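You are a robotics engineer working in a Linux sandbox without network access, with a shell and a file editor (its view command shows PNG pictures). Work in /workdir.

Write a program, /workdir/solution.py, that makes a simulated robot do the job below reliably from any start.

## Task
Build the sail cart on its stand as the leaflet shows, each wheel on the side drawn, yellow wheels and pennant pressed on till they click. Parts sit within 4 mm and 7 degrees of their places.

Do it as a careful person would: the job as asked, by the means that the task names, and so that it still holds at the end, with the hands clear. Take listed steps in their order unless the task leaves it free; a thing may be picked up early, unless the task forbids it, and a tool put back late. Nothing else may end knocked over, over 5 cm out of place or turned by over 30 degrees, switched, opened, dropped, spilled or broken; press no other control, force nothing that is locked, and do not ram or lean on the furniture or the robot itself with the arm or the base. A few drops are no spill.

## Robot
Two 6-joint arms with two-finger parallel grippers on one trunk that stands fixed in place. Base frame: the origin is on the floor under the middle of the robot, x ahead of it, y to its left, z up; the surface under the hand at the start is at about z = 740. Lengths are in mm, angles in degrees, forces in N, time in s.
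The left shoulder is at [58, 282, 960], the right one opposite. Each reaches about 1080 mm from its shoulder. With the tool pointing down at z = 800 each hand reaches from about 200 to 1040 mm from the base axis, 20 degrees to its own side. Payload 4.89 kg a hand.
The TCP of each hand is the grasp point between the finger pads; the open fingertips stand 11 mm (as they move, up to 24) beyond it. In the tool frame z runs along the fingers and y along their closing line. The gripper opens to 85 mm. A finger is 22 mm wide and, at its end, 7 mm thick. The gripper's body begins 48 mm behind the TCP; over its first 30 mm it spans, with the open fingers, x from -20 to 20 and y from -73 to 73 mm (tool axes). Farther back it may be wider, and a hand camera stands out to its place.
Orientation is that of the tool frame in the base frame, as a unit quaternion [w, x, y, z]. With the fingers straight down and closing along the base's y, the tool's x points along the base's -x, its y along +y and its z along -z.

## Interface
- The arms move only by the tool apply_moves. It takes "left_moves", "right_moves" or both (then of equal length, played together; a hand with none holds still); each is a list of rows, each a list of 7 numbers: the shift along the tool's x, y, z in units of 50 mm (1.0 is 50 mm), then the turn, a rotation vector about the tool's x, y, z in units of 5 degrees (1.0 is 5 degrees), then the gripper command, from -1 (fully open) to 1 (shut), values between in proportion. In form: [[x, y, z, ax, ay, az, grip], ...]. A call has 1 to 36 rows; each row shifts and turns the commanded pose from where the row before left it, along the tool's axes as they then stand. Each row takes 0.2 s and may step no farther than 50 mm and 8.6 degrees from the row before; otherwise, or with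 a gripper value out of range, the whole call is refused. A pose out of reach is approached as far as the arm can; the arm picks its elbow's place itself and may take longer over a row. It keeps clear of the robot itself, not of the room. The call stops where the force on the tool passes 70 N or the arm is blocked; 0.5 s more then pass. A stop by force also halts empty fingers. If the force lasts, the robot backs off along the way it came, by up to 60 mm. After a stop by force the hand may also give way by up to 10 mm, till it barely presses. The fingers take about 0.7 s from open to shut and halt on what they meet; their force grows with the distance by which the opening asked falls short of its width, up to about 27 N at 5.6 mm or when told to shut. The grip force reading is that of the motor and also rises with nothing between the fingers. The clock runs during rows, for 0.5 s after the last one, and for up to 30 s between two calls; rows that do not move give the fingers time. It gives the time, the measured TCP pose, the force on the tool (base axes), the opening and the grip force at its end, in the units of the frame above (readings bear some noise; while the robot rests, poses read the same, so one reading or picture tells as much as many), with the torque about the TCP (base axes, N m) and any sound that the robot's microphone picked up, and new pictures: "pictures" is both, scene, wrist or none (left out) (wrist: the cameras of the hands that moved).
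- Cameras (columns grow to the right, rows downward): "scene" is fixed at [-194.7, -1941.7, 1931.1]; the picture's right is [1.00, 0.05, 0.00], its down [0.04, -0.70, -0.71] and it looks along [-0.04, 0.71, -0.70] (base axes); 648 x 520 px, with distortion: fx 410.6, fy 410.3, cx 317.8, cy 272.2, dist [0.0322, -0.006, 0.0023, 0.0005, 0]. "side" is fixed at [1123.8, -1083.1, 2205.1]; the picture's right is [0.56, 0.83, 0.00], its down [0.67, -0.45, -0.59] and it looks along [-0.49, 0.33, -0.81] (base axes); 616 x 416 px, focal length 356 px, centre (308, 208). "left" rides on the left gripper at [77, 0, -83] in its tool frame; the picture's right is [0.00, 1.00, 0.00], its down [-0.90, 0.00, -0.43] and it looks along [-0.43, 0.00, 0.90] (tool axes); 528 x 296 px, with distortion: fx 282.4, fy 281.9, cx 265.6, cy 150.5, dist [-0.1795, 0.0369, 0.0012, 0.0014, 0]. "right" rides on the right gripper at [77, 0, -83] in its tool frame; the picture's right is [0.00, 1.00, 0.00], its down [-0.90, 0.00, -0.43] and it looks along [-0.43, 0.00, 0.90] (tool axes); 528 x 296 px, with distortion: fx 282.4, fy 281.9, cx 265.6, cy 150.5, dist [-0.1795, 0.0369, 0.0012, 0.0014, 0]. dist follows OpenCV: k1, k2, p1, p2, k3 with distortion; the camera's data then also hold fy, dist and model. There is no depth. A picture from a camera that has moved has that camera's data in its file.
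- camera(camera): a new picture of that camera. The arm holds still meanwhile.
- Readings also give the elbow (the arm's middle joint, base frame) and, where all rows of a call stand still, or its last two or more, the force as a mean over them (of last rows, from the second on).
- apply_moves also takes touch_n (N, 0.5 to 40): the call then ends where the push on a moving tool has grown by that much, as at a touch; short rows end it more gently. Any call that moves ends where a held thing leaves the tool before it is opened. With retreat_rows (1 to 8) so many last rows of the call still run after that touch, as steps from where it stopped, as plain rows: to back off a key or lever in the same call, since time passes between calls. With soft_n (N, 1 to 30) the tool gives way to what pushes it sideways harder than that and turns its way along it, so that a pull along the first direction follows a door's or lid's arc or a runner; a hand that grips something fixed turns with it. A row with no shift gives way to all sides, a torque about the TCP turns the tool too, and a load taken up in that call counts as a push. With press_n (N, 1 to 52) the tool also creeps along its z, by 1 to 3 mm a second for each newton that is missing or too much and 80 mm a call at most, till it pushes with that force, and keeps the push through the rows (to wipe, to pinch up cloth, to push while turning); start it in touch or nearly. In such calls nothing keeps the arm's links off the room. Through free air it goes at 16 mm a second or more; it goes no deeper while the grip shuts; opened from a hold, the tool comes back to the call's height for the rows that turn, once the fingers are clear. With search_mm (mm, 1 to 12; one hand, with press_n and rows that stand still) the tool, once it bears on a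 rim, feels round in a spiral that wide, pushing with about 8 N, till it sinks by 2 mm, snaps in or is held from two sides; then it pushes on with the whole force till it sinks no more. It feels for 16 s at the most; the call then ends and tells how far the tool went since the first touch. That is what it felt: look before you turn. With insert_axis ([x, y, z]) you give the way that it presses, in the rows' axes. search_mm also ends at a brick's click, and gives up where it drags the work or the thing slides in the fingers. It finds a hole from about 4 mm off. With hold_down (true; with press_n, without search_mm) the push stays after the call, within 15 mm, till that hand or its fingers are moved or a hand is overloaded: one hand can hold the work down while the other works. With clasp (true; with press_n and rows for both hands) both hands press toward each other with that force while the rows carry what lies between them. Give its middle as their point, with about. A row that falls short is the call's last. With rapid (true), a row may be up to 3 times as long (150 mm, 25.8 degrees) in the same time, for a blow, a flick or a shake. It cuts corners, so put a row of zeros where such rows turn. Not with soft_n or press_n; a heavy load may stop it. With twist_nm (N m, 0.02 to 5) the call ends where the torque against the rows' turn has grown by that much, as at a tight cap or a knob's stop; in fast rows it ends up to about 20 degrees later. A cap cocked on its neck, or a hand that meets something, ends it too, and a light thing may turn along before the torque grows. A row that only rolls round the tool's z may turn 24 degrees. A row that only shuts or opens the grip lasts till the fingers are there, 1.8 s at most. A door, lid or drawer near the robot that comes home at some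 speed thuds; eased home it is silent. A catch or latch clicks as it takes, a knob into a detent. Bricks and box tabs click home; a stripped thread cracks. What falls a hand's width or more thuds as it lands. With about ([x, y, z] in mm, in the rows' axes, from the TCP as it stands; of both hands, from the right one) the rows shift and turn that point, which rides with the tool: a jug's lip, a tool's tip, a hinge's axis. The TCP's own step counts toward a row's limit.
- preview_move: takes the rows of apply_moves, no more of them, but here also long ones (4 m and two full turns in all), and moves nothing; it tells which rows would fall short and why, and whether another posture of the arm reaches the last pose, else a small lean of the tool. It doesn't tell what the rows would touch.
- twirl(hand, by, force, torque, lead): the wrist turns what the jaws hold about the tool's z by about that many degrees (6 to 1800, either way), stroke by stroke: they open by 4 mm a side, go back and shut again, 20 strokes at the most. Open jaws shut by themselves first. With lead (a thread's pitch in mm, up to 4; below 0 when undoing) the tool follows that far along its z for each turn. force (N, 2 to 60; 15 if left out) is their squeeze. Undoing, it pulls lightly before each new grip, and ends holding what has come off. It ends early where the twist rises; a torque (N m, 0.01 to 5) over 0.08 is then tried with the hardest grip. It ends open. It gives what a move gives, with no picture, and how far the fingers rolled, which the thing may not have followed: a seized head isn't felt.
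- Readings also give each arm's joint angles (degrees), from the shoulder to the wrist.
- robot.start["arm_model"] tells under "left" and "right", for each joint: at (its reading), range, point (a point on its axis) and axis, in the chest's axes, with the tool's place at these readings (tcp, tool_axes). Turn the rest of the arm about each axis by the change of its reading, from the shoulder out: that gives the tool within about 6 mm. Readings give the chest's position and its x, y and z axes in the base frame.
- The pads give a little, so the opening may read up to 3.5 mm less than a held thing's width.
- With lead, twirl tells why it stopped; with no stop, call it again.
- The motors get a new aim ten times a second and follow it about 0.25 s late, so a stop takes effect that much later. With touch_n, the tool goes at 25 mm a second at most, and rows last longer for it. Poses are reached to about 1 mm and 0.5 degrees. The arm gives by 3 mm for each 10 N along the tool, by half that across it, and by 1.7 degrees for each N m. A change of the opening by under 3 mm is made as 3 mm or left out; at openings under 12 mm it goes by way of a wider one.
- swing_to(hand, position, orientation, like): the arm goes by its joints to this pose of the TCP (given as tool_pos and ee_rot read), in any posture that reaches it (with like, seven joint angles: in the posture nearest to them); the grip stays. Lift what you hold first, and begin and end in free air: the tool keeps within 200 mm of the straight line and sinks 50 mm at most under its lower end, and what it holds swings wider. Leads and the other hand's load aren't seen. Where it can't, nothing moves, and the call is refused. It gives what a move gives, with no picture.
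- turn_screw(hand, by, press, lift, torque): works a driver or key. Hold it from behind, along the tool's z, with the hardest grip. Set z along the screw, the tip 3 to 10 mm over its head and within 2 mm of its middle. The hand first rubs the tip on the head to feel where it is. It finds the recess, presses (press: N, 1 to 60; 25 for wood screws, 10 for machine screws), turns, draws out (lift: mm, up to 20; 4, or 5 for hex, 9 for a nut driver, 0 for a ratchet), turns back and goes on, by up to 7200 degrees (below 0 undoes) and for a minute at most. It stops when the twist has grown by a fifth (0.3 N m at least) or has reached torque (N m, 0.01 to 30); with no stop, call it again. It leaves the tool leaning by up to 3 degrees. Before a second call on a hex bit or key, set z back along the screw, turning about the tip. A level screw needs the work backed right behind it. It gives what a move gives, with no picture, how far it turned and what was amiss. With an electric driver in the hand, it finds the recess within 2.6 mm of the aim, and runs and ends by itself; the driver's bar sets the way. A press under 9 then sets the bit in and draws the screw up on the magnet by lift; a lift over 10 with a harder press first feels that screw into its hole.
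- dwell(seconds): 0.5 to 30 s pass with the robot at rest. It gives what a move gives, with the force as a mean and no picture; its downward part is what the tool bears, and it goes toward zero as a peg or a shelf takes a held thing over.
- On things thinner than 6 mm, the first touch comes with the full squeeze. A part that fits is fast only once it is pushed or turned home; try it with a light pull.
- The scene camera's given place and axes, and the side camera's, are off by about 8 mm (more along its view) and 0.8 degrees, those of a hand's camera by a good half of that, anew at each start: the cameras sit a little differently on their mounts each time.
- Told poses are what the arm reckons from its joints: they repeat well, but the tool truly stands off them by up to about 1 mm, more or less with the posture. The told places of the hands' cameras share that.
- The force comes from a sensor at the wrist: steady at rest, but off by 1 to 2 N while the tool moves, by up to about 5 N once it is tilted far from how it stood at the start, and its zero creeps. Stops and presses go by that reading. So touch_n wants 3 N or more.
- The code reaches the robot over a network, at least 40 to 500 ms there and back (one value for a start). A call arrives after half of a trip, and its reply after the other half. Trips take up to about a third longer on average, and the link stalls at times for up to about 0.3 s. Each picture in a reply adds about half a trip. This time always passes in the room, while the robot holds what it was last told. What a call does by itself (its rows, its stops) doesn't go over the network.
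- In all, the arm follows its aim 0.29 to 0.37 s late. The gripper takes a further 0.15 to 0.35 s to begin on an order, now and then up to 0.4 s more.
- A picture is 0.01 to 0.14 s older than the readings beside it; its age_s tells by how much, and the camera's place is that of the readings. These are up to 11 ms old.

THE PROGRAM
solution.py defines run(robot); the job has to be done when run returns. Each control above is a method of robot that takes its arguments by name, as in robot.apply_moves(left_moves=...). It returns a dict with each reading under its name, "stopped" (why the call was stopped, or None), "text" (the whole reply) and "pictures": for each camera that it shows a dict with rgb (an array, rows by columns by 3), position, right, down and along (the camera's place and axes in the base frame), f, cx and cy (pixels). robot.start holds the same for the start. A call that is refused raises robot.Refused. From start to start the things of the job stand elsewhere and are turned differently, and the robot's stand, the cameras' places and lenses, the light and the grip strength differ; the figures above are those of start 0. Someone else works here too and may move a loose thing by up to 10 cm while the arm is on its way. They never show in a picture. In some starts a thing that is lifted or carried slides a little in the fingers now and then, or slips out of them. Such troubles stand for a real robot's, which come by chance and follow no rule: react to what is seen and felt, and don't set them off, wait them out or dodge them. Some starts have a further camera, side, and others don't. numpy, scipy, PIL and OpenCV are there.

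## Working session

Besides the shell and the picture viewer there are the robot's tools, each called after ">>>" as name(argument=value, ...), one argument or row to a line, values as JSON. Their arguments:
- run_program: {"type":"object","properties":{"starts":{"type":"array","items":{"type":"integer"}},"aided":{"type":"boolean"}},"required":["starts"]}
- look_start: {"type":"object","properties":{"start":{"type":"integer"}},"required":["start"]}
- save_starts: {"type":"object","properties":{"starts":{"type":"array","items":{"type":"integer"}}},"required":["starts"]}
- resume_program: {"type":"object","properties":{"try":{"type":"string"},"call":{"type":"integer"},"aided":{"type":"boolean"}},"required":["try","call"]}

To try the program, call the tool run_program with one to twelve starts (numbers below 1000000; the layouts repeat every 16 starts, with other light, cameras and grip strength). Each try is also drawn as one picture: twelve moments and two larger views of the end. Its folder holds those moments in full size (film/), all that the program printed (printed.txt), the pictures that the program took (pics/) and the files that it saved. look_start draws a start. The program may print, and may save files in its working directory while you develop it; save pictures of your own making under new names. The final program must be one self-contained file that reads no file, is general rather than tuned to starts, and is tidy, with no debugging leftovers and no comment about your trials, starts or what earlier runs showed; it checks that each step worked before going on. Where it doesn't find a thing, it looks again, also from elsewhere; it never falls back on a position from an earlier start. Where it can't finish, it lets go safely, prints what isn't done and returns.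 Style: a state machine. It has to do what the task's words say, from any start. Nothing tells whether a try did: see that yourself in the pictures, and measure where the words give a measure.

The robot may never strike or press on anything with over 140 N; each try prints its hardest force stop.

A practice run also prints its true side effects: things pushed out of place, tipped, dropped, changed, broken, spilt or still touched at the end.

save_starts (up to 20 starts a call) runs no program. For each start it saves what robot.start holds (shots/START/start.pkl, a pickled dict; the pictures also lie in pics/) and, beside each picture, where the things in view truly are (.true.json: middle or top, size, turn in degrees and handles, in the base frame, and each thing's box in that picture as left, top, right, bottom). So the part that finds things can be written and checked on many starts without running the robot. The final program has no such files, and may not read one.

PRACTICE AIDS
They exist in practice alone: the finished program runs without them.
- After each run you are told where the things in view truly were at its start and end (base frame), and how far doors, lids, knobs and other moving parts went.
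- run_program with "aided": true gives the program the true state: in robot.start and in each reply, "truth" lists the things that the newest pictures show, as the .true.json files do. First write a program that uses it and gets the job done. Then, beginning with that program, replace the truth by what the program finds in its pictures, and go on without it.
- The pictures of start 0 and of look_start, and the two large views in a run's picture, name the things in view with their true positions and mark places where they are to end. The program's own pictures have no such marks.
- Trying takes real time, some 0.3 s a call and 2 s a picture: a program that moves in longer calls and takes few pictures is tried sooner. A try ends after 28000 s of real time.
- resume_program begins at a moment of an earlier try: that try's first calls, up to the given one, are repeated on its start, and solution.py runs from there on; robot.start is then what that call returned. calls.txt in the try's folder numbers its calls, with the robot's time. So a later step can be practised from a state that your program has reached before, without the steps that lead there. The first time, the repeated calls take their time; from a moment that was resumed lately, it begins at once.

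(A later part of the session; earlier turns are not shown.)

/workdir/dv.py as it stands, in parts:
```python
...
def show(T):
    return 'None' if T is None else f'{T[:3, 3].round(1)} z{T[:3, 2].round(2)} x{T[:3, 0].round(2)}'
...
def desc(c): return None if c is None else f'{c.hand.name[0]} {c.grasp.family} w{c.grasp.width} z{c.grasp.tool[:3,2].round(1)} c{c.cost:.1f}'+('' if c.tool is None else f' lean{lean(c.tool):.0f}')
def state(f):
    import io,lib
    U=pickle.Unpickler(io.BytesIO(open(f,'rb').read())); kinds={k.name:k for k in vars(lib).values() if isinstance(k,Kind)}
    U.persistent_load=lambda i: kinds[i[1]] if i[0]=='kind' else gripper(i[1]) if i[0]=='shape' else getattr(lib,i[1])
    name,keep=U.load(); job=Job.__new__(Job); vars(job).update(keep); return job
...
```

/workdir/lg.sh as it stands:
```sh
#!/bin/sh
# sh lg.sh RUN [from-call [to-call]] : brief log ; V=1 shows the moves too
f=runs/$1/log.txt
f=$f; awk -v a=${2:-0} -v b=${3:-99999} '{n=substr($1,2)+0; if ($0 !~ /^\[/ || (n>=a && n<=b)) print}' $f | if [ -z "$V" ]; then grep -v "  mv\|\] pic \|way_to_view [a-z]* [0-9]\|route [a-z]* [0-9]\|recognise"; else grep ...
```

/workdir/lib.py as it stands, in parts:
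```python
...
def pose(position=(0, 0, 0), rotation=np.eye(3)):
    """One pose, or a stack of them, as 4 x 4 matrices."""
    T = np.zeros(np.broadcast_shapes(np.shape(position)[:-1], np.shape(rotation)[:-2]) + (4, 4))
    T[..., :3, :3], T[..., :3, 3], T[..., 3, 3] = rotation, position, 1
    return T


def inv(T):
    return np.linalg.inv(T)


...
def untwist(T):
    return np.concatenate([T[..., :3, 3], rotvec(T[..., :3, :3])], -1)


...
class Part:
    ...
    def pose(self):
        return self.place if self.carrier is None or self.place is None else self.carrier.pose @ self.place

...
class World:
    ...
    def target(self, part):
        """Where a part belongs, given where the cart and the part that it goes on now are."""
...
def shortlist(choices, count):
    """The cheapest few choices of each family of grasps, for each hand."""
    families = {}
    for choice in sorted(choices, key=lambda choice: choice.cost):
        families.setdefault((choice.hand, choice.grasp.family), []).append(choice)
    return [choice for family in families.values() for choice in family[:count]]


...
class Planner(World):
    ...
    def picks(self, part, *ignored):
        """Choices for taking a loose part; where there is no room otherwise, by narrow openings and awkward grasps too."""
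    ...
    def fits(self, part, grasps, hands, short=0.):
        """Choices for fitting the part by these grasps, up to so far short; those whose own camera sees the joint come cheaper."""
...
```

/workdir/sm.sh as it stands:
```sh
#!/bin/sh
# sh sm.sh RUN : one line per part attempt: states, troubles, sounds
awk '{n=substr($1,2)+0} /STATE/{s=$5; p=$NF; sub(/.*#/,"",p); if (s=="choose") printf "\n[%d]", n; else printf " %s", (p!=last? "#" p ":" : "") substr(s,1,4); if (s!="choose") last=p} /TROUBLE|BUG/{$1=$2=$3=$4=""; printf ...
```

>>> run_program(
  starts=[26,34,42,23,24,25,27,30,31,32,33,35],
)

```text
start 26: the program ran to its end; ended at 1544 s after 758 calls; force stops 0; side effects: none; picture: runs/016_start26/film.png
truly, at the start (base frame, mm): wheel axle middle [764.0, 517.0, 803.0], turned 76.0 degrees; axle bead middle [766.0, 399.0, 757.0], turned -59.0 degrees; wheel axle middle [879.0, 477.0, 803.0], turned 70.0 degrees; axle bead middle [839.0, 383.0, 757.0], turned -168.0 degrees; cart mast middle [875.0, -45.0, 840.0], turned -90.0 degrees; striped sail middle [846.0, -165.0, 811.0], turned 180.0 degrees; cart seat middle [655.0, -19.0, 774.0], turned -100.0 degrees; cart nose middle [650.0, -157.0, 764.0], turned -99.0 degrees; cart wheel middle [822.0, 312.0, 757.0], turned 157.0 degrees; cart wheel middle [845.0, 170.0, 757.0], turned -109.0 degrees; mast pennant middle [660.0, -211.0, 756.0], turned 18.0 degrees; cart chassis middle [775.0, 145.0, 793.0], turned -90.0 degrees; sail cart board middle [775.0, 145.0, 766.0], turned -90.0 degrees
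truly, at the end (base frame, mm): wheel axle middle [773.0, 84.0, 780.0], turned -90.0 degrees; axle bead middle [809.0, 84.0, 780.0], turned 90.0 degrees; wheel axle middle [774.0, 204.0, 780.0], turned 90.0 degrees; axle bead middle [810.0, 204.0, 780.0], turned -90.0 degrees; cart mast middle [775.0, 126.0, 878.0], turned -90.0 degrees; striped sail middle [775.0, 128.0, 897.0], turned -90.0 degrees; cart seat middle [775.0, 197.0, 813.0], turned -90.0 degrees; cart nose middle [775.0, 67.0, 803.0], turned -90.0 degrees; cart wheel middle [823.0, 204.0, 780.0], turned -90.0 degrees; cart wheel middle [821.0, 84.0, 780.0], turned 90.0 degrees; mast pennant middle [775.0, 114.0, 968.0], turned -90.0 degrees

start 34: the program ran to its end; ended at 1353 s after 657 calls; force stops 0; side effects: none; picture: runs/016_start34/film.png
truly, at the start (base frame, mm): wheel axle middle [780.0, 286.0, 803.0], turned 49.0 degrees; axle bead middle [952.0, 405.0, 746.0], turned 89.0 degrees; wheel axle middle [582.0, 229.0, 797.0], turned -124.0 degrees; axle bead middle [900.0, 284.0, 757.0], turned -22.0 degrees; cart mast middle [875.0, -145.0, 840.0], turned -90.0 degrees; striped sail middle [846.0, -265.0, 811.0], turned 180.0 degrees; cart seat middle [614.0, -373.0, 774.0], turned 56.0 degrees; cart nose middle [626.0, -251.0, 764.0], turned -33.0 degrees; cart wheel middle [654.0, 396.0, 757.0], turned 168.0 degrees; cart wheel middle [599.0, 118.0, 756.0], turned 152.0 degrees; mast pennant middle [795.0, -184.0, 756.0], turned 23.0 degrees; cart chassis middle [775.0, 45.0, 793.0], turned -90.0 degrees
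truly, at the end (base frame, mm): wheel axle middle [772.0, -16.0, 781.0], turned -92.0 degrees; axle bead middle [904.0, 415.0, 757.0], turned 89.0 degrees; wheel axle middle [772.0, 104.0, 781.0], turned 90.0 degrees; cart mast middle [875.0, -145.0, 840.0], turned -90.0 degrees; striped sail middle [846.0, -265.0, 811.0], turned 180.0 degrees; cart seat middle [614.0, -373.0, 774.0], turned 56.0 degrees; cart nose middle [626.0, -251.0, 764.0], turned -33.0 degrees; cart wheel middle [654.0, 396.0, 757.0], turned 168.0 degrees; cart wheel middle [726.0, 235.0, 757.0], turned 94.0 degrees; mast pennant middle [795.0, -184.0, 756.0], turned 23.0 degrees
Not done: bead, yellow wheel, yellow wheel, seat, nose, mast, sail, pennant

start 42: the program ran to its end; ended at 1504 s after 780 calls; force stops 0; side effects: none; picture: runs/016_start42/film.png
truly, at the start (base frame, mm): wheel axle middle [764.0, 517.0, 803.0], turned 76.0 degrees; axle bead middle [766.0, 399.0, 757.0], turned -59.0 degrees; wheel axle middle [879.0, 477.0, 803.0], turned 70.0 degrees; axle bead middle [839.0, 383.0, 757.0], turned -168.0 degrees; cart mast middle [875.0, -45.0, 840.0], turned -90.0 degrees; striped sail middle [846.0, -165.0, 811.0], turned 180.0 degrees; cart seat middle [655.0, -19.0, 774.0], turned -100.0 degrees; cart nose middle [650.0, -157.0, 764.0], turned -99.0 degrees; cart wheel middle [822.0, 312.0, 757.0], turned 157.0 degrees; cart wheel middle [845.0, 170.0, 757.0], turned -109.0 degrees; mast pennant middle [660.0, -211.0, 756.0], turned 18.0 degrees; cart chassis middle [775.0, 145.0, 793.0], turned -90.0 degrees; sail cart board middle [775.0, 145.0, 766.0], turned -90.0 degrees
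truly, at the end (base frame, mm): wheel axle middle [774.0, 86.0, 780.0], turned -90.0 degrees; axle bead middle [810.0, 206.0, 780.0], turned 90.0 degrees; wheel axle middle [774.0, 206.0, 780.0], turned -90.0 degrees; axle bead middle [810.0, 86.0, 780.0], turned -90.0 degrees; cart mast middle [775.0, 128.0, 878.0], turned -90.0 degrees; striped sail middle [776.0, 129.0, 897.0], turned -90.0 degrees; cart seat middle [776.0, 199.0, 813.0], turned -90.0 degrees; cart nose middle [776.0, 69.0, 803.0], turned -90.0 degrees; cart wheel middle [823.0, 206.0, 780.0], turned -90.0 degrees; cart wheel middle [823.0, 86.0, 780.0], turned 90.0 degrees; mast pennant middle [776.0, 115.0, 968.0], turned -90.0 degrees

start 23: the program ran to its end; ended at 1790 s after 863 calls; force stops 0; side effects: none; picture: runs/016_start23/film.png
truly, at the start (base frame, mm): wheel axle middle [763.0, 116.0, 803.0], turned 35.0 degrees; axle bead middle [734.0, 444.0, 746.0], turned -149.0 degrees; wheel axle middle [548.0, 8.0, 803.0], turned 38.0 degrees; axle bead middle [595.0, 250.0, 757.0], turned -79.0 degrees; cart mast middle [775.0, -195.0, 840.0], turned -90.0 degrees; striped sail middle [746.0, -315.0, 811.0], turned 180.0 degrees; cart seat middle [512.0, -351.0, 774.0], turned -17.0 degrees; cart nose middle [563.0, -263.0, 765.0], turned -29.0 degrees; cart wheel middle [607.0, 372.0, 757.0], turned -105.0 degrees; cart wheel middle [531.0, 334.0, 757.0], turned 14.0 degrees; mast pennant middle [672.0, -277.0, 756.0], turned 41.0 degrees; cart chassis middle [675.0, -5.0, 793.0], turned -90.0 degrees; sail cart board middle [675.0, -5.0, 766.0], turned -90.0 degrees
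truly, at the end (base frame, mm): wheel axle middle [674.0, -66.0, 780.0], turned -90.0 degrees; axle bead middle [710.0, -66.0, 780.0], turned 90.0 degrees; wheel axle middle [674.0, 53.0, 780.0], turned 90.0 degrees; axle bead middle [710.0, 53.0, 780.0], turned 90.0 degrees; cart mast middle [676.0, -24.0, 878.0], turned -91.0 degrees; striped sail middle [676.0, -23.0, 897.0], turned -91.0 degrees; cart seat middle [675.0, 46.0, 813.0], turned -90.0 degrees; cart nose middle [676.0, -84.0, 803.0], turned -90.0 degrees; cart wheel middle [722.0, -66.0, 780.0], turned -90.0 degrees; cart wheel middle [723.0, 53.0, 780.0], turned -90.0 degrees; mast pennant middle [675.0, -37.0, 968.0], turned -91.0 degrees
carry: the yellow wheel left the fingers
carry: the pennant left the fingers
carry: the pennant left the fingers

start 24: the program ran to its end; ended at 1735 s after 790 calls; force stops 0; side effects: none; picture: runs/016_start24/film.png
truly, at the start (base frame, mm): wheel axle middle [531.0, 265.0, 803.0], turned -46.0 degrees; axle bead middle [612.0, 270.0, 757.0], turned 128.0 degrees; wheel axle middle [642.0, 328.0, 803.0], turned -19.0 degrees; axle bead middle [694.0, 108.0, 757.0], turned -64.0 degrees; cart mast middle [775.0, -195.0, 840.0], turned -90.0 degrees; striped sail middle [746.0, -315.0, 811.0], turned 180.0 degrees; cart seat middle [793.0, -63.0, 774.0], turned -91.0 degrees; cart nose middle [812.0, -289.0, 764.0], turned 64.0 degrees; cart wheel middle [751.0, 11.0, 757.0], turned 25.0 degrees; cart wheel middle [754.0, 411.0, 757.0], turned -35.0 degrees; mast pennant middle [786.0, -375.0, 756.0], turned -28.0 degrees; cart chassis middle [675.0, -5.0, 793.0], turned -90.0 degrees; sail cart board middle [675.0,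 -5.0, 766.0], turned -90.0 degrees; sail cart leaflet middle [1001.0, 66.0, 873.0], turned -79.0 degrees
truly, at the end (base frame, mm): wheel axle middle [673.0, 54.0, 780.0], turned 90.0 degrees; axle bead middle [709.0, 54.0, 780.0], turned -90.0 degrees; wheel axle middle [674.0, -66.0, 780.0], turned 90.0 degrees; cart mast middle [675.0, -24.0, 878.0], turned -89.0 degrees; striped sail middle [676.0, -23.0, 897.0], turned -89.0 degrees; cart seat middle [675.0, 47.0, 813.0], turned -90.0 degrees; cart nose middle [676.0, -83.0, 803.0], turned -90.0 degrees; cart wheel middle [723.0, -65.0, 780.0], turned -90.0 degrees; cart wheel middle [721.0, 55.0, 780.0], turned -90.0 degrees; mast pennant middle [676.0, -36.0, 968.0], turned -89.0 degrees

start 25: the program ran to its end; ended at 1450 s after 769 calls; force stops 0; side effects: none; picture: runs/016_start25/film.png
truly, at the start (base frame, mm): wheel axle middle [531.0, 134.0, 797.0], turned -87.0 degrees; axle bead middle [869.0, 167.0, 757.0], turned -94.0 degrees; wheel axle middle [614.0, -9.0, 803.0], turned 37.0 degrees; axle bead middle [836.0, 231.0, 757.0], turned -179.0 degrees; cart mast middle [825.0, -95.0, 840.0], turned -90.0 degrees; striped sail middle [796.0, -215.0, 811.0], turned 180.0 degrees; cart seat middle [829.0, 105.0, 774.0], turned 93.0 degrees; cart nose middle [671.0, -201.0, 765.0], turned -152.0 degrees; cart wheel middle [653.0, 480.0, 757.0], turned 45.0 degrees; cart wheel middle [755.0, 291.0, 757.0], turned 157.0 degrees; mast pennant middle [867.0, -244.0, 756.0], turned 91.0 degrees; cart chassis middle [725.0, 95.0, 793.0], turned -90.0 degrees; sail cart board middle [725.0, 95.0, 766.0], turned -90.0 degrees
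truly, at the end (base frame, mm): wheel axle middle [724.0, 155.0, 780.0], turned 90.0 degrees; axle bead middle [760.0, 155.0, 780.0], turned 90.0 degrees; wheel axle middle [724.0, 36.0, 780.0], turned 90.0 degrees; axle bead middle [760.0, 36.0, 780.0], turned 90.0 degrees; cart mast middle [726.0, 77.0, 878.0], turned -90.0 degrees; striped sail middle [726.0, 78.0, 897.0], turned -90.0 degrees; cart seat middle [725.0, 149.0, 813.0], turned -91.0 degrees; cart nose middle [726.0, 19.0, 803.0], turned -90.0 degrees; cart wheel middle [773.0, 156.0, 780.0], turned -90.0 degrees; cart wheel middle [773.0, 36.0, 780.0], turned 90.0 degrees; mast pennant middle [726.0, 65.0, 968.0], turned -90.0 degrees

start 27: the program ran to its end; ended at 1415 s after 699 calls; force stops 0; side effects: sc seat is still touched; picture: runs/016_start27/film.png
truly, at the start (base frame, mm): wheel axle middle [685.0, 330.0, 803.0], turned 16.0 degrees; axle bead middle [699.0, 249.0, 757.0], turned 3.0 degrees; wheel axle middle [592.0, 61.0, 803.0], turned 115.0 degrees; axle bead middle [591.0, 207.0, 757.0], turned 171.0 degrees; cart mast middle [825.0, -195.0, 840.0], turned -90.0 degrees; striped sail middle [796.0, -315.0, 811.0], turned 180.0 degrees; cart seat middle [592.0, -37.0, 774.0], turned 29.0 degrees; cart nose middle [567.0, -375.0, 764.0], turned -143.0 degrees; cart wheel middle [884.0, 328.0, 757.0], turned 132.0 degrees; cart wheel middle [842.0, -122.0, 757.0], turned 166.0 degrees; mast pennant middle [700.0, -340.0, 756.0], turned -136.0 degrees; cart chassis middle [725.0, -5.0, 793.0], turned -90.0 degrees; sail cart board middle [725.0, -5.0, 766.0], turned -90.0 degrees
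truly, at the end (base frame, mm): wheel axle middle [723.0, -52.0, 781.0], turned -90.0 degrees; axle bead middle [760.0, -52.0, 780.0], turned -88.0 degrees; wheel axle middle [723.0, 68.0, 780.0], turned 90.0 degrees; axle bead middle [759.0, 69.0, 780.0], turned 90.0 degrees; cart mast middle [825.0, -195.0, 840.0], turned -90.0 degrees; striped sail middle [796.0, -315.0, 811.0], turned 180.0 degrees; cart seat middle [723.0, 50.0, 822.0], turned -90.0 degrees; cart nose middle [567.0, -375.0, 764.0], turned -143.0 degrees; cart wheel middle [772.0, 69.0, 780.0], turned -90.0 degrees; cart wheel middle [772.0, -52.0, 781.0], turned -90.0 degrees; mast pennant middle [700.0, -340.0, 756.0], turned -136.0 degrees; cart chassis middle [725.0, 8.0, 793.0], turned -90.0 degrees; sail cart board middle [725.0, -5.0, 766.0], turned -90.0 degrees; sail cart leaflet middle [1052.0, 2.0, 873.0], turned -83.0 degrees; model mill board middle [810.0, -5.0, 451.0], turned -90.0 degrees
insert: the seat does not go in
insert: the seat does not go in
insert: the seat does not go in
insert: the seat does not go in

start 30: the program ran to its end; ended at 1500 s after 728 calls; force stops 0; side effects: none; picture: runs/016_start30/film.png
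truly, at the start (base frame, mm): wheel axle middle [593.0, 265.0, 803.0], turned -162.0 degrees; axle bead middle [545.0, 344.0, 746.0], turned -128.0 degrees; wheel axle middle [560.0, 49.0, 803.0], turned -15.0 degrees; axle bead middle [758.0, 536.0, 746.0], turned 1.0 degrees; cart mast middle [825.0, -95.0, 840.0], turned -90.0 degrees; striped sail middle [796.0, -215.0, 811.0], turned 180.0 degrees; cart seat middle [694.0, -96.0, 774.0], turned -111.0 degrees; cart nose middle [578.0, -171.0, 764.0], turned -101.0 degrees; cart wheel middle [844.0, 209.0, 757.0], turned -144.0 degrees; cart wheel middle [698.0, 502.0, 757.0], turned 44.0 degrees; mast pennant middle [846.0, -249.0, 756.0], turned 100.0 degrees; cart chassis middle [725.0, 95.0, 793.0], turned -90.0 degrees; sail cart board middle [725.0, 95.0, 766.0], turned -90.0 degrees
truly, at the end (base frame, mm): wheel axle middle [724.0, 155.0, 781.0], turned -89.0 degrees; axle bead middle [545.0, 344.0, 746.0], turned -128.0 degrees; wheel axle middle [723.0, 35.0, 781.0], turned -80.0 degrees; axle bead middle [815.0, 485.0, 757.0], turned 0.0 degrees; cart mast middle [825.0, -95.0, 840.0], turned -90.0 degrees; striped sail middle [796.0, -215.0, 811.0], turned 180.0 degrees; cart seat middle [694.0, -96.0, 774.0], turned -111.0 degrees; cart nose middle [578.0, -171.0, 764.0], turned -101.0 degrees; cart wheel middle [844.0, 209.0, 757.0], turned -144.0 degrees; cart wheel middle [698.0, 502.0, 757.0], turned 44.0 degrees; mast pennant middle [846.0, -249.0, 756.0], turned 100.0 degrees
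truly, parts that move: brown mailer front wall turns from 90 (shut) to 0 (open) degrees: 0 at the start, 0 to 0 on the way, 0 at the end
Not done: bead, bead, yellow wheel, yellow wheel, seat, nose, mast, sail, pennant

start 31: the program ran to its end; ended at 1562 s after 859 calls; force stops 0; side effects: none; picture: runs/016_start31/film.png
truly, at the start (base frame, mm): wheel axle middle [707.0, 152.0, 803.0], turned 110.0 degrees; axle bead middle [422.0, 379.0, 757.0], turned -30.0 degrees; wheel axle middle [652.0, -26.0, 803.0], turned -22.0 degrees; axle bead middle [560.0, 200.0, 757.0], turned 150.0 degrees; cart mast middle [675.0, -145.0, 840.0], turned -90.0 degrees; striped sail middle [646.0, -265.0, 811.0], turned -180.0 degrees; cart seat middle [379.0, -300.0, 765.0], turned 152.0 degrees; cart nose middle [585.0, -297.0, 764.0], turned -70.0 degrees; cart wheel middle [512.0, 435.0, 757.0], turned -39.0 degrees; cart wheel middle [646.0, 420.0, 757.0], turned 151.0 degrees; mast pennant middle [735.0, -198.0, 755.0], turned -11.0 degrees; cart chassis middle [575.0, 45.0, 793.0], turned -90.0 degrees; sail cart leaflet middle [886.0, 76.0, 873.0], turned -93.0 degrees
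truly, at the end (base frame, mm): wheel axle middle [574.0, -15.0, 780.0], turned 90.0 degrees; axle bead middle [610.0, 105.0, 780.0], turned 90.0 degrees; wheel axle middle [574.0, 105.0, 780.0], turned -90.0 degrees; cart mast middle [576.0, 27.0, 878.0], turned -90.0 degrees; striped sail middle [576.0, 27.0, 897.0], turned -90.0 degrees; cart seat middle [575.0, 97.0, 813.0], turned -90.0 degrees; cart nose middle [575.0, -32.0, 803.0], turned -90.0 degrees; cart wheel middle [623.0, -15.0, 780.0], turned 90.0 degrees; cart wheel middle [623.0, 105.0, 780.0], turned -90.0 degrees; mast pennant middle [576.0, 14.0, 968.0], turned -90.0 degrees
hand_over: the hands have no room for the hand-over
pick: no free way for the right hand
pick: no free way for the right hand
pick: no free way for the right hand

start 32: the program ran to its end; ended at 2175 s after 1072 calls; force stops 0; side effects: none; picture: runs/016_start32/film.png
truly, at the start (base frame, mm): wheel axle middle [691.0, 325.0, 803.0], turned 178.0 degrees; axle bead middle [607.0, 310.0, 757.0], turned 48.0 degrees; wheel axle middle [752.0, 489.0, 797.0], turned -69.0 degrees; axle bead middle [593.0, 107.0, 757.0], turned -43.0 degrees; cart mast middle [825.0, -145.0, 840.0], turned -90.0 degrees; striped sail middle [796.0, -265.0, 811.0], turned 180.0 degrees; cart seat middle [712.0, -350.0, 774.0], turned 173.0 degrees; cart nose middle [671.0, -256.0, 764.0], turned -117.0 degrees; cart wheel middle [815.0, 271.0, 757.0], turned 93.0 degrees; cart wheel middle [641.0, 431.0, 757.0], turned -169.0 degrees; mast pennant middle [570.0, -236.0, 756.0], turned -94.0 degrees; cart chassis middle [725.0, 45.0, 793.0], turned -90.0 degrees
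truly, at the end (base frame, mm): wheel axle middle [724.0, -14.0, 780.0], turned 90.0 degrees; axle bead middle [760.0, -14.0, 780.0], turned 90.0 degrees; wheel axle middle [723.0, 106.0, 780.0], turned 90.0 degrees; axle bead middle [759.0, 106.0, 780.0], turned -90.0 degrees; cart mast middle [726.0, 28.0, 878.0], turned -90.0 degrees; striped sail middle [725.0, 29.0, 897.0], turned -90.0 degrees; cart seat middle [725.0, 99.0, 813.0], turned -89.0 degrees; cart nose middle [726.0, -31.0, 803.0], turned -90.0 degrees; cart wheel middle [773.0, -14.0, 780.0], turned 90.0 degrees; cart wheel middle [772.0, 106.0, 780.0], turned -90.0 degrees; mast pennant middle [726.0, 16.0, 968.0], turned -90.0 degrees
insert: the seat does not go in
insert: the seat does not go in

start 33: the program ran to its end; ended at 1606 s after 702 calls; force stops 0; side effects: none; picture: runs/016_start33/film.png
truly, at the start (base frame, mm): wheel axle middle [568.0, 512.0, 803.0], turned 111.0 degrees; axle bead middle [497.0, 335.0, 757.0], turned -156.0 degrees; wheel axle middle [739.0, 128.0, 803.0], turned 50.0 degrees; axle bead middle [460.0, 316.0, 757.0], turned 155.0 degrees; cart mast middle [725.0, -95.0, 840.0], turned -90.0 degrees; striped sail middle [696.0, -215.0, 811.0], turned 180.0 degrees; cart seat middle [506.0, -68.0, 774.0], turned 16.0 degrees; cart nose middle [552.0, -228.0, 764.0], turned 12.0 degrees; cart wheel middle [782.0, 465.0, 757.0], turned -88.0 degrees; cart wheel middle [490.0, 255.0, 757.0], turned 63.0 degrees; mast pennant middle [491.0, -166.0, 756.0], turned 51.0 degrees; cart chassis middle [625.0, 95.0, 793.0], turned -90.0 degrees; sail cart board middle [625.0, 95.0, 766.0], turned -90.0 degrees
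truly, at the end (base frame, mm): wheel axle middle [624.0, 154.0, 780.0], turned 90.0 degrees; wheel axle middle [624.0, 34.0, 780.0], turned -90.0 degrees; cart mast middle [625.0, 76.0, 878.0], turned -90.0 degrees; striped sail middle [625.0, 76.0, 897.0], turned -90.0 degrees; cart seat middle [625.0, 146.0, 813.0], turned -90.0 degrees; cart nose middle [625.0, 16.0, 803.0], turned -90.0 degrees; cart wheel middle [673.0, 34.0, 780.0], turned -90.0 degrees; mast pennant middle [625.0, 63.0, 968.0], turned -91.0 degrees
truly, parts that move: brown mailer left front ear turns from 90 (shut) to 0 (open) degrees: -0 at the start, -0 to -0 on the way, -0 at the end; brown mailer front wall turns from 90 (shut) to 0 (open) degrees: 0 at the start, 0 to 0 on the way, 0 at the end

start 35: the program ran to its end; ended at 1864 s after 864 calls; force stops 0; side effects: none; picture: runs/016_start35/film.png
truly, at the start (base frame, mm): wheel axle middle [481.0, 374.0, 797.0], turned -32.0 degrees; axle bead middle [655.0, 261.0, 757.0], turned 84.0 degrees; wheel axle middle [522.0, -11.0, 803.0], turned -18.0 degrees; axle bead middle [861.0, 326.0, 746.0], turned 0.0 degrees; cart mast middle [775.0, -95.0, 840.0], turned -90.0 degrees; striped sail middle [746.0, -215.0, 811.0], turned 180.0 degrees; cart seat middle [767.0, -36.0, 774.0], turned -31.0 degrees; cart nose middle [666.0, -148.0, 764.0], turned -173.0 degrees; cart wheel middle [779.0, 242.0, 757.0], turned 147.0 degrees; cart wheel middle [767.0, 89.0, 757.0], turned -35.0 degrees; mast pennant middle [659.0, -270.0, 756.0], turned 45.0 degrees; cart chassis middle [675.0, 95.0, 793.0], turned -90.0 degrees; sail cart board middle [675.0, 95.0, 766.0], turned -90.0 degrees
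truly, at the end (base frame, mm): wheel axle middle [673.0, 155.0, 780.0], turned 90.0 degrees; axle bead middle [709.0, 35.0, 780.0], turned -90.0 degrees; wheel axle middle [673.0, 35.0, 780.0], turned 90.0 degrees; axle bead middle [709.0, 155.0, 780.0], turned -90.0 degrees; cart mast middle [675.0, 77.0, 878.0], turned -91.0 degrees; striped sail middle [675.0, 78.0, 897.0], turned -91.0 degrees; cart seat middle [675.0, 148.0, 813.0], turned -91.0 degrees; cart nose middle [674.0, 18.0, 803.0], turned -90.0 degrees; cart wheel middle [722.0, 155.0, 780.0], turned 90.0 degrees; cart wheel middle [722.0, 35.0, 780.0], turned -90.0 degrees; mast pennant middle [675.0, 65.0, 968.0], turned -90.0 degrees
carry: the nose left the fingers
```

```bash
cd /workdir; for s in 34 30 27 31 32; do echo == $s; sh sm.sh 016_start$s | cut -c1-420; done
```

```text
== 34
 #None:surv
[60] #0:insp plan pick carr hand carr alig inse rele chec
[121] #4:insp plan pick set_
[145] #1:insp plan pick carr hand carr alig inse rele chec
[210] #2:insp plan pick carr hand carr alig inse rele chec
[274] #3:insp plan pick insp plan pick insp plan pick set_
[319] insp plan pick set_
[340] insp plan pick set_
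[361] insp plan pick set_
[382] insp plan pick set_
[403] insp plan pick set_
[424] insp plan pick set_
[445] insp plan pick set_
[466] insp plan pick set_
[487] insp plan pick set_
[508] insp plan pick set_
[529] insp plan pick set_
[550] insp plan pick set_
[571] insp plan pick set_
[592] insp plan pick set_
[613] insp plan pick set_
[634] insp plan pick give fini ww1852]
== 30
 #None:surv
[61] #3:sear
[222] #0:insp plan pick carr hand carr alig inse rele chec
[285] #1:insp plan pick carr hand carr alig inse rele chec
[347] #2:insp plan pick set_
[369] insp plan pick set_
[390] insp plan pick set_
[411] insp plan pick set_
[432] insp plan pick set_
[453] insp plan pick set_
[474] insp plan pick set_
[495] insp plan pick set_
[516] insp plan pick set_
[537] insp plan pick set_
[558] insp plan pick set_
[579] insp plan pick set_
[600] insp plan pick set_
[621] insp plan pick set_
[642] insp plan pick set_
[663] insp plan pick set_
[684] insp plan pick set_
[705] insp plan pick set_ give fini ww1851]
== 27
 #None:surv
[61] #6:insp plan pick set_
[85] #0:insp plan pick carr hand carr alig inse rele chec
[145] #1:insp plan pick carr hand carr alig inse rele chec
[206] #2:insp plan pick carr hand carr alig inse rele chec
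[276] #3:insp plan pick carr hand carr alig inse rele chec
[347] #4:insp plan pick carr hand carr alig inse (snap) rele chec
[420] #5:insp plan pick carr hand carr alig inse (snap) rele chec revi cent revi
[509] #6:insp plan pick carr alig inse rele chec
[556] insp plan pick carr alig inse <594 the seat does not go in> reco carr alig inse <613 the seat does not go in> reco set_
[620] insp plan pick carr alig inse <657 the seat does not go in> reco carr alig inse <678 the seat does not go in> reco carr alig inse <699 the seat does not go in> w
== 31
 #None:surv
[61] #0:insp plan pick carr hand carr alig inse rele chec
[122] #1:insp plan pick carr hand carr alig inse rele chec
[181] #2:insp plan pick carr hand <205 the hands have no room for the hand-over> reco carr hand carr alig inse rele chec
[261] #3:insp
[268] sear
[280] insp plan pick <305 no free way for the right hand> reco
[305] insp plan pick <329 no free way for the right hand> reco
[329] insp plan pick <353 no free way for the right hand> reco
[353] insp plan pick carr hand carr alig inse rele chec
[421] #4:insp plan pick carr hand carr alig inse (snap) rele chec
[495] #5:insp plan pick carr hand carr alig inse (snap) rele chec revi
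[572] #6:insp plan pick carr alig inse rele chec
[615] #7:insp plan pick carr hand carr hand carr alig inse rele chec
[695] #8:insp plan pick carr alig inse rele chec
[741] #9:insp plan pick carr alig inse rele chec
[787] #10:insp plan pick carr hand carr alig inse (snap) rele chec revi
[857] fini ww1932]
== 32
 #None:surv
[60] #0:insp plan pick carr hand carr alig inse rele chec
[121] #3:insp plan pick set_
[143] #1:insp plan pick carr hand carr alig inse rele chec
[202] #2:insp plan pick carr hand carr alig inse rele chec push chec
[293] sear
[308] insp chec push chec push chec push chec push chec push chec push chec push chec push chec push chec push chec
[458] #3:insp plan pick insp
[476] sear
[488] insp plan pick carr alig inse (!524) rele chec
[536] #4:insp plan pick carr hand carr alig inse (snap) rele chec
[608] #5:insp plan pick carr hand carr alig inse (snap) rele chec revi
[689] #6:insp plan pick carr alig inse rele chec
[736] insp plan pick carr alig inse <771 the seat does not go in> reco carr alig inse <795 the seat does not go in> reco set_
[802] insp plan pick carr alig carr alig inse rele chec
[855] #7:insp plan pick carr alig inse rele chec
[900] #8:insp plan pick carr alig inse rele chec
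[944] #9:insp plan pick carr alig inse rele chec
[987] #10:insp plan pick carr hand carr alig inse (snap) rele chec revi cent revi
[1070] fini ww2257]
```

```bash
cd /workdir && W=230 sh lg.sh 016_start30 262 392 | grep -v "STATE\|still_there\|creep" | head -50; W=230 sh lg.sh 016_start34 255 342 | grep -v "STATE\|still_there\|creep" | head -50
```

```text
[266] relocate axle 0.80 [582.8 36. 781.1] z[1. 0. 0.] x[ 0. 0.01 -1. ] (0.2s)
[266] moved [ 0.7 1.29 -0.31] [ 0.03 -0.09 0.06] [74, 75, 76]
[266] measure True [ -1.15 0.42 -88.3 0.4 0.02 -0. ] cart [-0.16 0.22 0.05 -0.28 0.13 0.01]
[278] short 73.1
[279] short 0.2
[285] relocate axle 0.84 [671.4 33.5 779.7] z[1. 0.01 0.01] x[ 0.01 -1. 0.02] (0.2s)
[285] moved [-0.48 -0.33 -0.62] [ 0. -0.58 -0.06] [77, 78]
[285] measure True [ 0.27 0.67 -0.92 0.7 0.1 -0. ] cart [ 0.52 0.42 -0.32 0.23 0.06 0.54]
[285] short 0.9
[292] relocate axle 0.81 [593.3 265. 750.9] z[ 0. -0.01 1. ] x[ 1. 0. -0.] (0.3s)
[292] moved [ 0.41 -0.29 -0.24] [ 0.1 -0.33 -0. ] [79, 80]
[292] plan_pick axle l (1, 12, 0) w5 z[-0.3 0. -1. ] c0.1 lean15 (1.8s)
[296] relocate axle 0.82 [593.3 265. 750.8] z[ 0. -0.01 1. ] x[ 1. 0.01 -0. ] (0.1s)
[296] moved [-0.05 -0.01 -0.12] [0.12 0.02 0. ] [81, 79, 80]
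[300] plan_carry axle ('l (1, 12, 0) w5 z[ 0. -0.3 -1. ] c0.0 lean14', 'r (0, 9, 0) w52 z[0.9 0. 0.5] c0.2 lean30') (1.4s)
[306] relocate axle 0.78 [709.7 298.1 790.8] z[0.49 0.73 0.47] x[-0.85 0.53 0.07] (1.8s)
[306] moved [ 0.67 -0.47 -0.12] [-0.15 0.26 -0.04] [82, 83]
[311] relocate axle 0.80 [709.8 298. 791.2] z[0.5 0.73 0.47] x[-0.85 0.53 0.07] (0.2s)
[311] moved [-0.15 -0.07 -0.36] [-0.01 -0.3 -0. ] [84, 85, 83]
[318] plan_carry axle ('r (0, 9, 0) w52 z[ 0. -0.9 0.5] c0.2 lean30', None) (0.1s)
[328] relocate axle 0.83 [581.8 153. 779.3] z[1. 0.01 0.04] x[-0.01 1. 0.01] (0.6s)
[328] moved [ 1.31 0.06 -0.42] [ 0.05 -2.14 0.09] [86, 87, 88]
[328] measure True [ 0.32 0.72 -89.26 2.02 -0.04 0. ] cart [ 0.25 0.57 -0.48 0.26 0.13 0.59]
[340] short 73.1
[341] short -0.5
[347] relocate axle 0.82 [671.5 154.1 780.6] z[ 1. -0. 0.02] x[-0. -1. -0.03] (0.2s)
[347] moved [-0.01 -0.19 -0.11] [-0. -1.08 -0.14] [89, 90]
[347] measure True [0.09 0.5 0.17 1.1 0.11 0. ] cart [ 0.66 0.02 -0.07 0.12 0.08 -0.01]
[347] short -0.2
[355] relocate bead 0.64 [758.1 542.3 746.9] z[-0.03 -0.99 -0.1 ] x[-0.13 -0.09 0.99] (1.2s)
[355] moved [-0.4 -0.84 0.03] [-3.48 0.12 -0.07] [91, 92]
[355] plan_pick bead None (55.8s)
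[359] relocate bead 0.65 [758.1 542.3 746.7] z[-0. -1. -0.08] x[-0.13 -0.08 0.99] (0.4s)
[359] moved [ 0.14 -0.05 -0.07] [-0.77 -0.12 1.52] [93, 91, 92]
[363] parking bead [815.2 488.1 780.4] z[ 0. -0. -1.] x[-0. 1. -0.] (0.1s)
[366] TEXT stopped in row 10 (left hand): the force on the tool changed by as much as was asked
[376] relocate bead 0.75 [815.2 489.7 757.4] z[ 0.09 -1. -0.01] x[-0.26 -0.03 0.97] (0.3s)
[376] moved [ 0.63 -1.05 -0.86] [ 0.15 -0.01 4.89] [94, 95]
[376] plan_pick bead None (26.7s)
[380] relocate bead 0.78 [815.4 489.6 757.2] z[ 0.06 -1. -0.01] x[-0.26 -0.03 0.97] (0.8s)
[380] moved [ 0.09 -0.05 0.03] [ 0.31 0.04 -1.67] [96, 94, 95]
[384] parking bead [815.1 488. 780.5] z[-0. 0. -1.] x[0.01 1. 0. ] (0.4s)
[387] TEXT stopped in row 10 (left hand): the force on the tool changed by as much as was asked
[264] short 16.5
[265] short -0.5
[274] relocate bead 0.81 [803.1 -16.6 781.4] z[ 1. -0. -0.] x[-0. -1. 0.] (0.0s)
[274] moved [0.01 0.33 0.22] [0. 1.65 0.01] [57, 58]
[274] measure True [-0.36 -0.34 0.04 -1.82 -0.18 -0. ] cart [ 1.04 0.08 -0.07 -0.02 0.04 -0.39] base [ 0.72 1.95 -0. 1.49 -0.28 0. ]
[274] short 0.0
[283] relocate bead 0.57 [958.1 405.3 747.1] z[-0.99 0.01 -0.1 ] x[-0.1 -0.19 0.98] (0.4s)
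[283] moved [-1.11 -0.02 0.61] [ 0.25 9.2 -1.29] [59, 60]
[283] plan_pick bead None (17.1s)
[287] relocate bead 0.54 [957.9 405.1 747. ] z[-1. 0.03 -0.09] x[-0.1 -0.21 0.97] (0.6s)
[287] moved [0. 0. 0.] [0. 0. 0.] [61, 59, 60]
[294] relocate bead 0.59 [957.9 405.1 747.3] z[-1. 0.04 -0.09] x[-0.09 -0.24 0.97] (1.1s)
[294] moved [-0.16 -0. -0.03] [ 0.15 0.67 -1.38] [62, 63]
[298] relocate bead 0.55 [957.9 405.2 747.4] z[-0.99 0.02 -0.1 ] x[-0.1 -0.23 0.97] (0.4s)
[298] moved [0. 0. 0.] [0. 0. 0.] [64, 62, 63]
[305] relocate bead 0.58 [957.9 405.2 747. ] z[-1. 0.03 -0.09] x[-0.09 -0.24 0.97] (1.1s)
[305] moved [-0.03 0.09 -0.01] [-0.02 0.16 0.31] [65, 66]
[309] relocate bead 0.55 [957.9 405.1 747.1] z[-1. 0.02 -0.09] x[-0.09 -0.24 0.97] (1.8s)
[309] moved [-0.02 -0.21 0.03] [-0.06 -0.36 0.6 ] [67, 65, 66]
[313] parking bead [910.8 414.6 778.4] z[-0. -0.01 -1. ] x[-1. 0. 0.] (0.5s)
[316] TEXT stopped in row 10 (left hand): the force on the tool changed by as much as was asked
[326] relocate bead 0.58 [909.5 413.8 757.9] z[-0.99 0.12 -0. ] x[-0.03 -0.26 0.97] (1.2s)
[326] moved [-1.42 0.44 0.26] [ 0.02 0.16 -6.84] [68, 69]
[326] plan_pick bead None (55.8s)
[330] relocate bead 0.59 [909.5 413.7 757.9] z[-0.99 0.12 -0. ] x[-0.03 -0.26 0.97] (0.4s)
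[330] moved [ 0.15 -0.2 -0.1 ] [-0.28 -2.39 1.9 ] [70, 68, 69]
[334] parking bead [904.7 415.2 779.3] z[-0. -0. -1.] x[-1. -0. 0.] (0.2s)
[337] TEXT stopped in row 10 (left hand): the force on the tool changed by as much as was asked
```

```bash
cd /workdir && W=230 sh lg.sh 016_start27 480 600 | grep -v "still_there\|moved" | head -60
```

```text
[481] short 3.7
[482] short 0.0
[486] TEXT heard: snap
[487] STATE release yellow wheel#5
[487] short -1.6
[490] STATE check yellow wheel#5
[496] creep -1.3
[496] relocate yellow wheel 0.80 [765.4 56.2 780.3] z[ 1. -0. 0.01] x[-0. -1. -0.01] (0.1s)
[496] measure True [-0.15 1.96 -0.47 -1.48 0.58 0. ] cart [-1.22 0.1 -0.12 -0.11 0.06 -0.06] base [ 0.78 2. -0. 2.09 -0.46 0. ]
[496] short -0.5
[496] STATE review yellow wheel#5
[499] creep -1.6
[499] STATE centre yellow wheel#5
[501] presses chassis ['l -90 w0 z[-1. 0. 0.] c0.5 lean0', 'l 90 w0 z[1. 0. 0.] c0.5 lean0'] (0.3s)
[506] STATE review yellow wheel#5
[509] creep -0.7
[509] STATE choose yellow wheel#5
[509] STATE inspect seat#6
[516] relocate seat 0.75 [778.4 187.6 760. ] z[ 0. -0. 1.] x[0.87 0.49 0. ] (0.7s)
[516] STATE plan seat#6
[516] plan_pick seat l (0, 4.5, 0) w34 z[ 0. 0. -1.] c0.3 lean0 (0.3s)
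[516] STATE pick seat#6
[520] relocate seat 0.72 [778.5 187.8 760. ] z[ 0. -0. 1.] x[0.87 0.49 0. ] (3.4s)
[524] STATE carry seat#6
[524] plan_carry seat ('l (0, 4.5, 0) w34 z[ 0. 0. -1.] c0.2 lean0', None) (0.0s)
[526] STATE align seat#6
[534] creep -0.4
[534] relocate seat 0.69 [724.2 45. 817.8] z[-0.03 0.01 1. ] x[-0.01 -1. 0.01] (1.0s)
[534] measure True [ 0.13 -0.21 19.13 1.73 -0.32 -0.21] cart [-0.44 -0.27 -0.24 0.19 0.03 -0.11]
[534] STATE insert seat#6
[546] TEXT stopped in row 5 (left hand): the force on the tool changed by as much as was asked
[546] short 7.9
[547] TEXT the left tool went since the first touch: [0.7, 8.0, -0.1]
[547] short 0.3
[547] STATE release seat#6
[549] STATE check seat#6
[553] creep -0.1
[553] relocate seat 0.71 [725.5 53.1 799.2] z[-0. -0. 1.] x[ 0. -1. -0.] (1.6s)
[553] measure True [-7.98 0.14 -1.09 0.41 -0.79 0.99] cart [-0.31 -0.1 0.36 -0.38 0.81 -0.83]
[556] creep 0.0
[556] relocate seat 0.71 [725.7 53. 799.2] z[-0. -0. 1.] x[ 0.01 -1. -0. ] (1.7s)
[556] measure True [-8.4 0.12 -0.04 0.02 -0.16 1.11] cart [ 0.17 -0. 0.06 0.19 0.22 -0.81]
[556] STATE choose seat#6
[556] STATE inspect seat#6
[563] relocate seat 0.70 [725.9 52.5 799.3] z[-0.01 -0. 1. ] x[ 0.01 -1. -0. ] (0.8s)
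[563] STATE plan seat#6
[563] plan_pick seat l (0, 4.5, 0) w34 z[ 0. 0. -1.] c0.7 lean0 (0.2s)
[563] STATE pick seat#6
[568] relocate seat 0.72 [725.7 52.8 799.2] z[-0. -0. 1.] x[ 0. -1. -0.] (3.7s)
[572] STATE carry seat#6
[572] plan_carry seat ('l (0, 4.5, 0) w34 z[ 0. -0. -1.] c0.3 lean0', None) (0.1s)
[574] STATE align seat#6
[581] creep 0.2
[581] relocate seat 0.77 [725.2 45.4 816.8] z[-0. -0.01 1. ] x[-0.02 -1. -0.01] (1.5s)
[581] measure True [-0.64 0.18 18.13 -0.11 0.53 -0.48] cart [ 0.23 -0.13 -0.09 0.32 -0.15 -0.56]
[581] STATE insert seat#6
[593] TEXT stopped in row 4 (left hand): the force on the tool changed by as much as was asked
[593] short 9.1
[594] TEXT the left tool went since the first touch: [-1.6, -0.4, -0.2]
[594] short 8.8
```

```bash
cd /workdir && for r in runs/01[456]_start*; do awk -v r=$r '/STATE/{p=$6} /  short/{prev=cur; cur=$NF; if (pend) {print r, p, "before", prev, "after", cur, txt; pend=0}} /went since|first touch/{txt=$0; sub(/.*TEXT/,"",txt); pend=1}' $r/log.txt; done | cut -c6-200; cat > t20.py <<'E'
from dv import *
import sys
j=state(sys.argv[1]); p=j.part
print(p.kind.name,show(p.pose),j.setbacks,j.leeway)
t=time.time(); starts=j.picks(p); fin=j.fits(p,p.kind.grasps,j.hands); print(len(starts),len(fin),time.time()-t)
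print([desc(c) for c in shortlist(starts,2)]); print([desc(c) for c in shortlist(fin,2)])
print(untwist(inv(j.cart.pose@p.goal)@j.target(p)))
E
ls runs/016_start30/s03[5-8]*; python3 t20.py runs/016_start30/s0376_plan.pkl;  python3 t20.py runs/016_start34/s0326_plan.pkl
```

```text
014_start8 seat#6 before 9.4 after 0.5  the left tool went since the first touch: [-1.0, -0.4, -8.8] | stopped in row 3 (left hand): it sank and bears again, or is held from two sides; the comman
014_start8 pennant#10 before 9.5 after 9.0  the left tool went since the first touch: [0.0, -1.5, 0.0]
014_start9 mast#8 before 22.5 after 0.5  the right tool went since the first touch: [0.2, 2.2, -21.9] | stopped in row 3 (right hand): it sank and bears again, or is held from two sides; the comm
015_start20 axle#1 before 77.2 after 11.5  the right tool went since the first touch: [65.7, 1.2, -0.5]
015_start28 mast#8 before 22.6 after 22.1  the right tool went since the first touch: [0.5, -1.1, -0.4]
015_start29 mast#8 before 22.3 after 0.4  the right tool went since the first touch: [-0.7, 3.0, -22.0] | stopped in row 3 (right hand): it sank and bears again, or is held from two sides; the co
016_start24 seat#6 before 7.8 after 0.3  the left tool went since the first touch: [-1.7, 2.7, 0.3] | stopped in row 3 (left hand): it sank and bears again, or is held from two sides; the command
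016_start24 mast#8 before 21.5 after -0.8  the right tool went since the first touch: [1.4, -2.2, -22.3] | stopped in row 3 (right hand): it sank and bears again, or is held from two sides; the c
016_start25 seat#6 before 9.4 after 0.5  the right tool went since the first touch: [0.3, 0.9, -9.0] | stopped in row 3 (right hand): it sank and bears again, or is held from two sides; the comma
016_start27 seat#6 before 7.9 after 0.3  the left tool went since the first touch: [0.7, 8.0, -0.1]
016_start27 seat#6 before 9.1 after 8.8  the left tool went since the first touch: [-1.6, -0.4, -0.2]
016_start27 seat#6 before 9.4 after 9.1  the left tool went since the first touch: [-0.9, -2.4, 0.0]
016_start27 seat#6 before 9.3 after 8.7  the left tool went since the first touch: [-2.1, 0.1, -0.5]
016_start27 seat#6 before 9.2 after 9.0  the left tool went since the first touch: [-0.7, -2.7, -0.1]
016_start27 seat#6 before 9.3 after 9.1  the left tool went since the first touch: [-1.5, -2.4, 0.0]
016_start32 bead#2 before 20.0 after 11.7  the right tool went since the first touch: [-7.7, 1.1, -3.1] | stopped in row 3 (right hand): it sank and bears again, or is held from two sides; the co
016_start32 seat#6 before 7.5 after -0.2  the right tool went since the first touch: [-1.9, 10.5, -0.3]
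016_start32 seat#6 before 9.2 after 8.9  the left tool went since the first touch: [-0.8, -2.6, 0.0]
016_start32 seat#6 before 9.3 after 9.2  the left tool went since the first touch: [0.7, -1.7, 0.0]
016_start33 seat#6 before 8.6 after 0.8  the left tool went since the first touch: [-0.3, -0.7, -7.6] | stopped in row 3 (left hand): it sank and bears again, or is held from two sides; the comma
016_start35 nose#7 before 6.9 after -0.3  the left tool went since the first touch: [-1.7, 1.1, 0.4] | stopped in row 3 (left hand): it sank and bears again, or is held from two sides; the comman
016_start35 mast#8 before 22.9 after 0.9  the right tool went since the first touch: [-0.6, 0.6, -21.9] | stopped in row 3 (right hand): it sank and bears again, or is held from two sides; the co
runs/016_start30/s0355_pick.pkl
runs/016_start30/s0355_plan.pkl
runs/016_start30/s0363_set_down.pkl
runs/016_start30/s0369_choose.pkl
runs/016_start30/s0369_inspect.pkl
runs/016_start30/s0376_pick.pkl
runs/016_start30/s0376_plan.pkl
runs/016_start30/s0384_set_down.pkl
bead [815.2 489.7 757.7] z[ 0.09 -1.   -0.01] x[-0.26 -0.03  0.97] 0 0.0
22 22 2.9583842754364014
['l (1, 3, 0) w14 z[1. 0. 0.] c0.5 lean0', 'l (1, 3, 0) w14 z[-1.  0. -0.] c0.5 lean0', 'l (2, 3, 0) w14 z[1. 0. 0.] c0.5 lean0', 'l (2, 3, 0) w14 z[-1.  0. -0.] c0.5 lean0', 'l (0, 4.5, 0) w14 z[1. 0. 0.] c0.7 lean0', 'l (0, 4.5, 0) w14 z[-1.  0. -0.] c0.7 lean0', 'l (0, 4.5, 6) w14 z[1. 0. 0.] c1.0 lean0', 'l (0, 4.5, 6) w14 z[-1.  0. -0.] c1.0 lean0']
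['l (1, 7, 8.5) w14 z[-1.  0. -0.] c0.5 lean1', 'l (1, 7, 8.5) w14 z[-1.   0.   0.3] c0.5 lean14', 'r (1, 7, 8.5) w14 z[-1.  0. -0.] c0.5 lean1', 'r (1, 7, 8.5) w14 z[-1.   0.  -0.3] c0.6 lean16', 'l (2, 7, 8.5) w14 z[1. 0. 0.] c0.5 lean1', 'l (2, 7, 8.5) w14 z[ 1.   0.  -0.3] c0.5 lean14', 'r (2, 7, 8.5) w14 z[1. 0. 0.] c0.5 lean1', 'r (2, 7, 8.5) w14 z[1.  0.  0.3] c0.6 lean16']
[ 0.41 -0.33 -0.92  0.7   0.1   0.  ]
bead [909.4 413.8 758. ] z[-0.99  0.12 -0.  ] x[-0.03 -0.26  0.97] 0 13.19149367378759
16 28 2.8922390937805176
['l (0, 4.5, 0) w14 z[-1.  0. -0.] c0.5 lean0', 'l (0, 4.5, 0) w14 z[1. 0. 0.] c1.8 lean0', 'l (1, 3, 0) w14 z[-1.  0. -0.] c0.5 lean0', 'l (1, 3, 0) w14 z[-1.   0.  -0.3] c1.5 lean15', 'l (2, 3, 0) w14 z[-1.  0. -0.] c0.5 lean0', 'l (2, 3, 0) w14 z[-1.   0.  -0.3] c1.5 lean15', 'l (0, 4.5, 6) w14 z[-1.  0. -0.] c0.9 lean0', 'l (0, 4.5, 6) w14 z[-1.  0. -0.] c0.9 lean0']
['l (1, 7, 8.5) w14 z[-1.  0. -0.] c0.5 lean1', 'l (1, 7, 8.5) w14 z[-1.   0.   0.3] c0.9 lean33', 'l (2, 7, 8.5) w14 z[1. 0. 0.] c0.5 lean1', 'l (2, 7, 8.5) w14 z[ 1.   0.  -0.3] c0.9 lean33', 'r (2, 7, 8.5) w14 z[1. 0. 0.] c0.5 lean15', 'r (2, 7, 8.5) w14 z[-1.  0. -0.] c0.7 lean15', 'r (1, 7, 8.5) w14 z[-1.  0. -0.] c0.5 lean15', 'r (1, 7, 8.5) w14 z[1. 0. 0.] c0.7 lean15']
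[ 0.42 -0.69 -1.48  0.9   0.31  0.  ]
```

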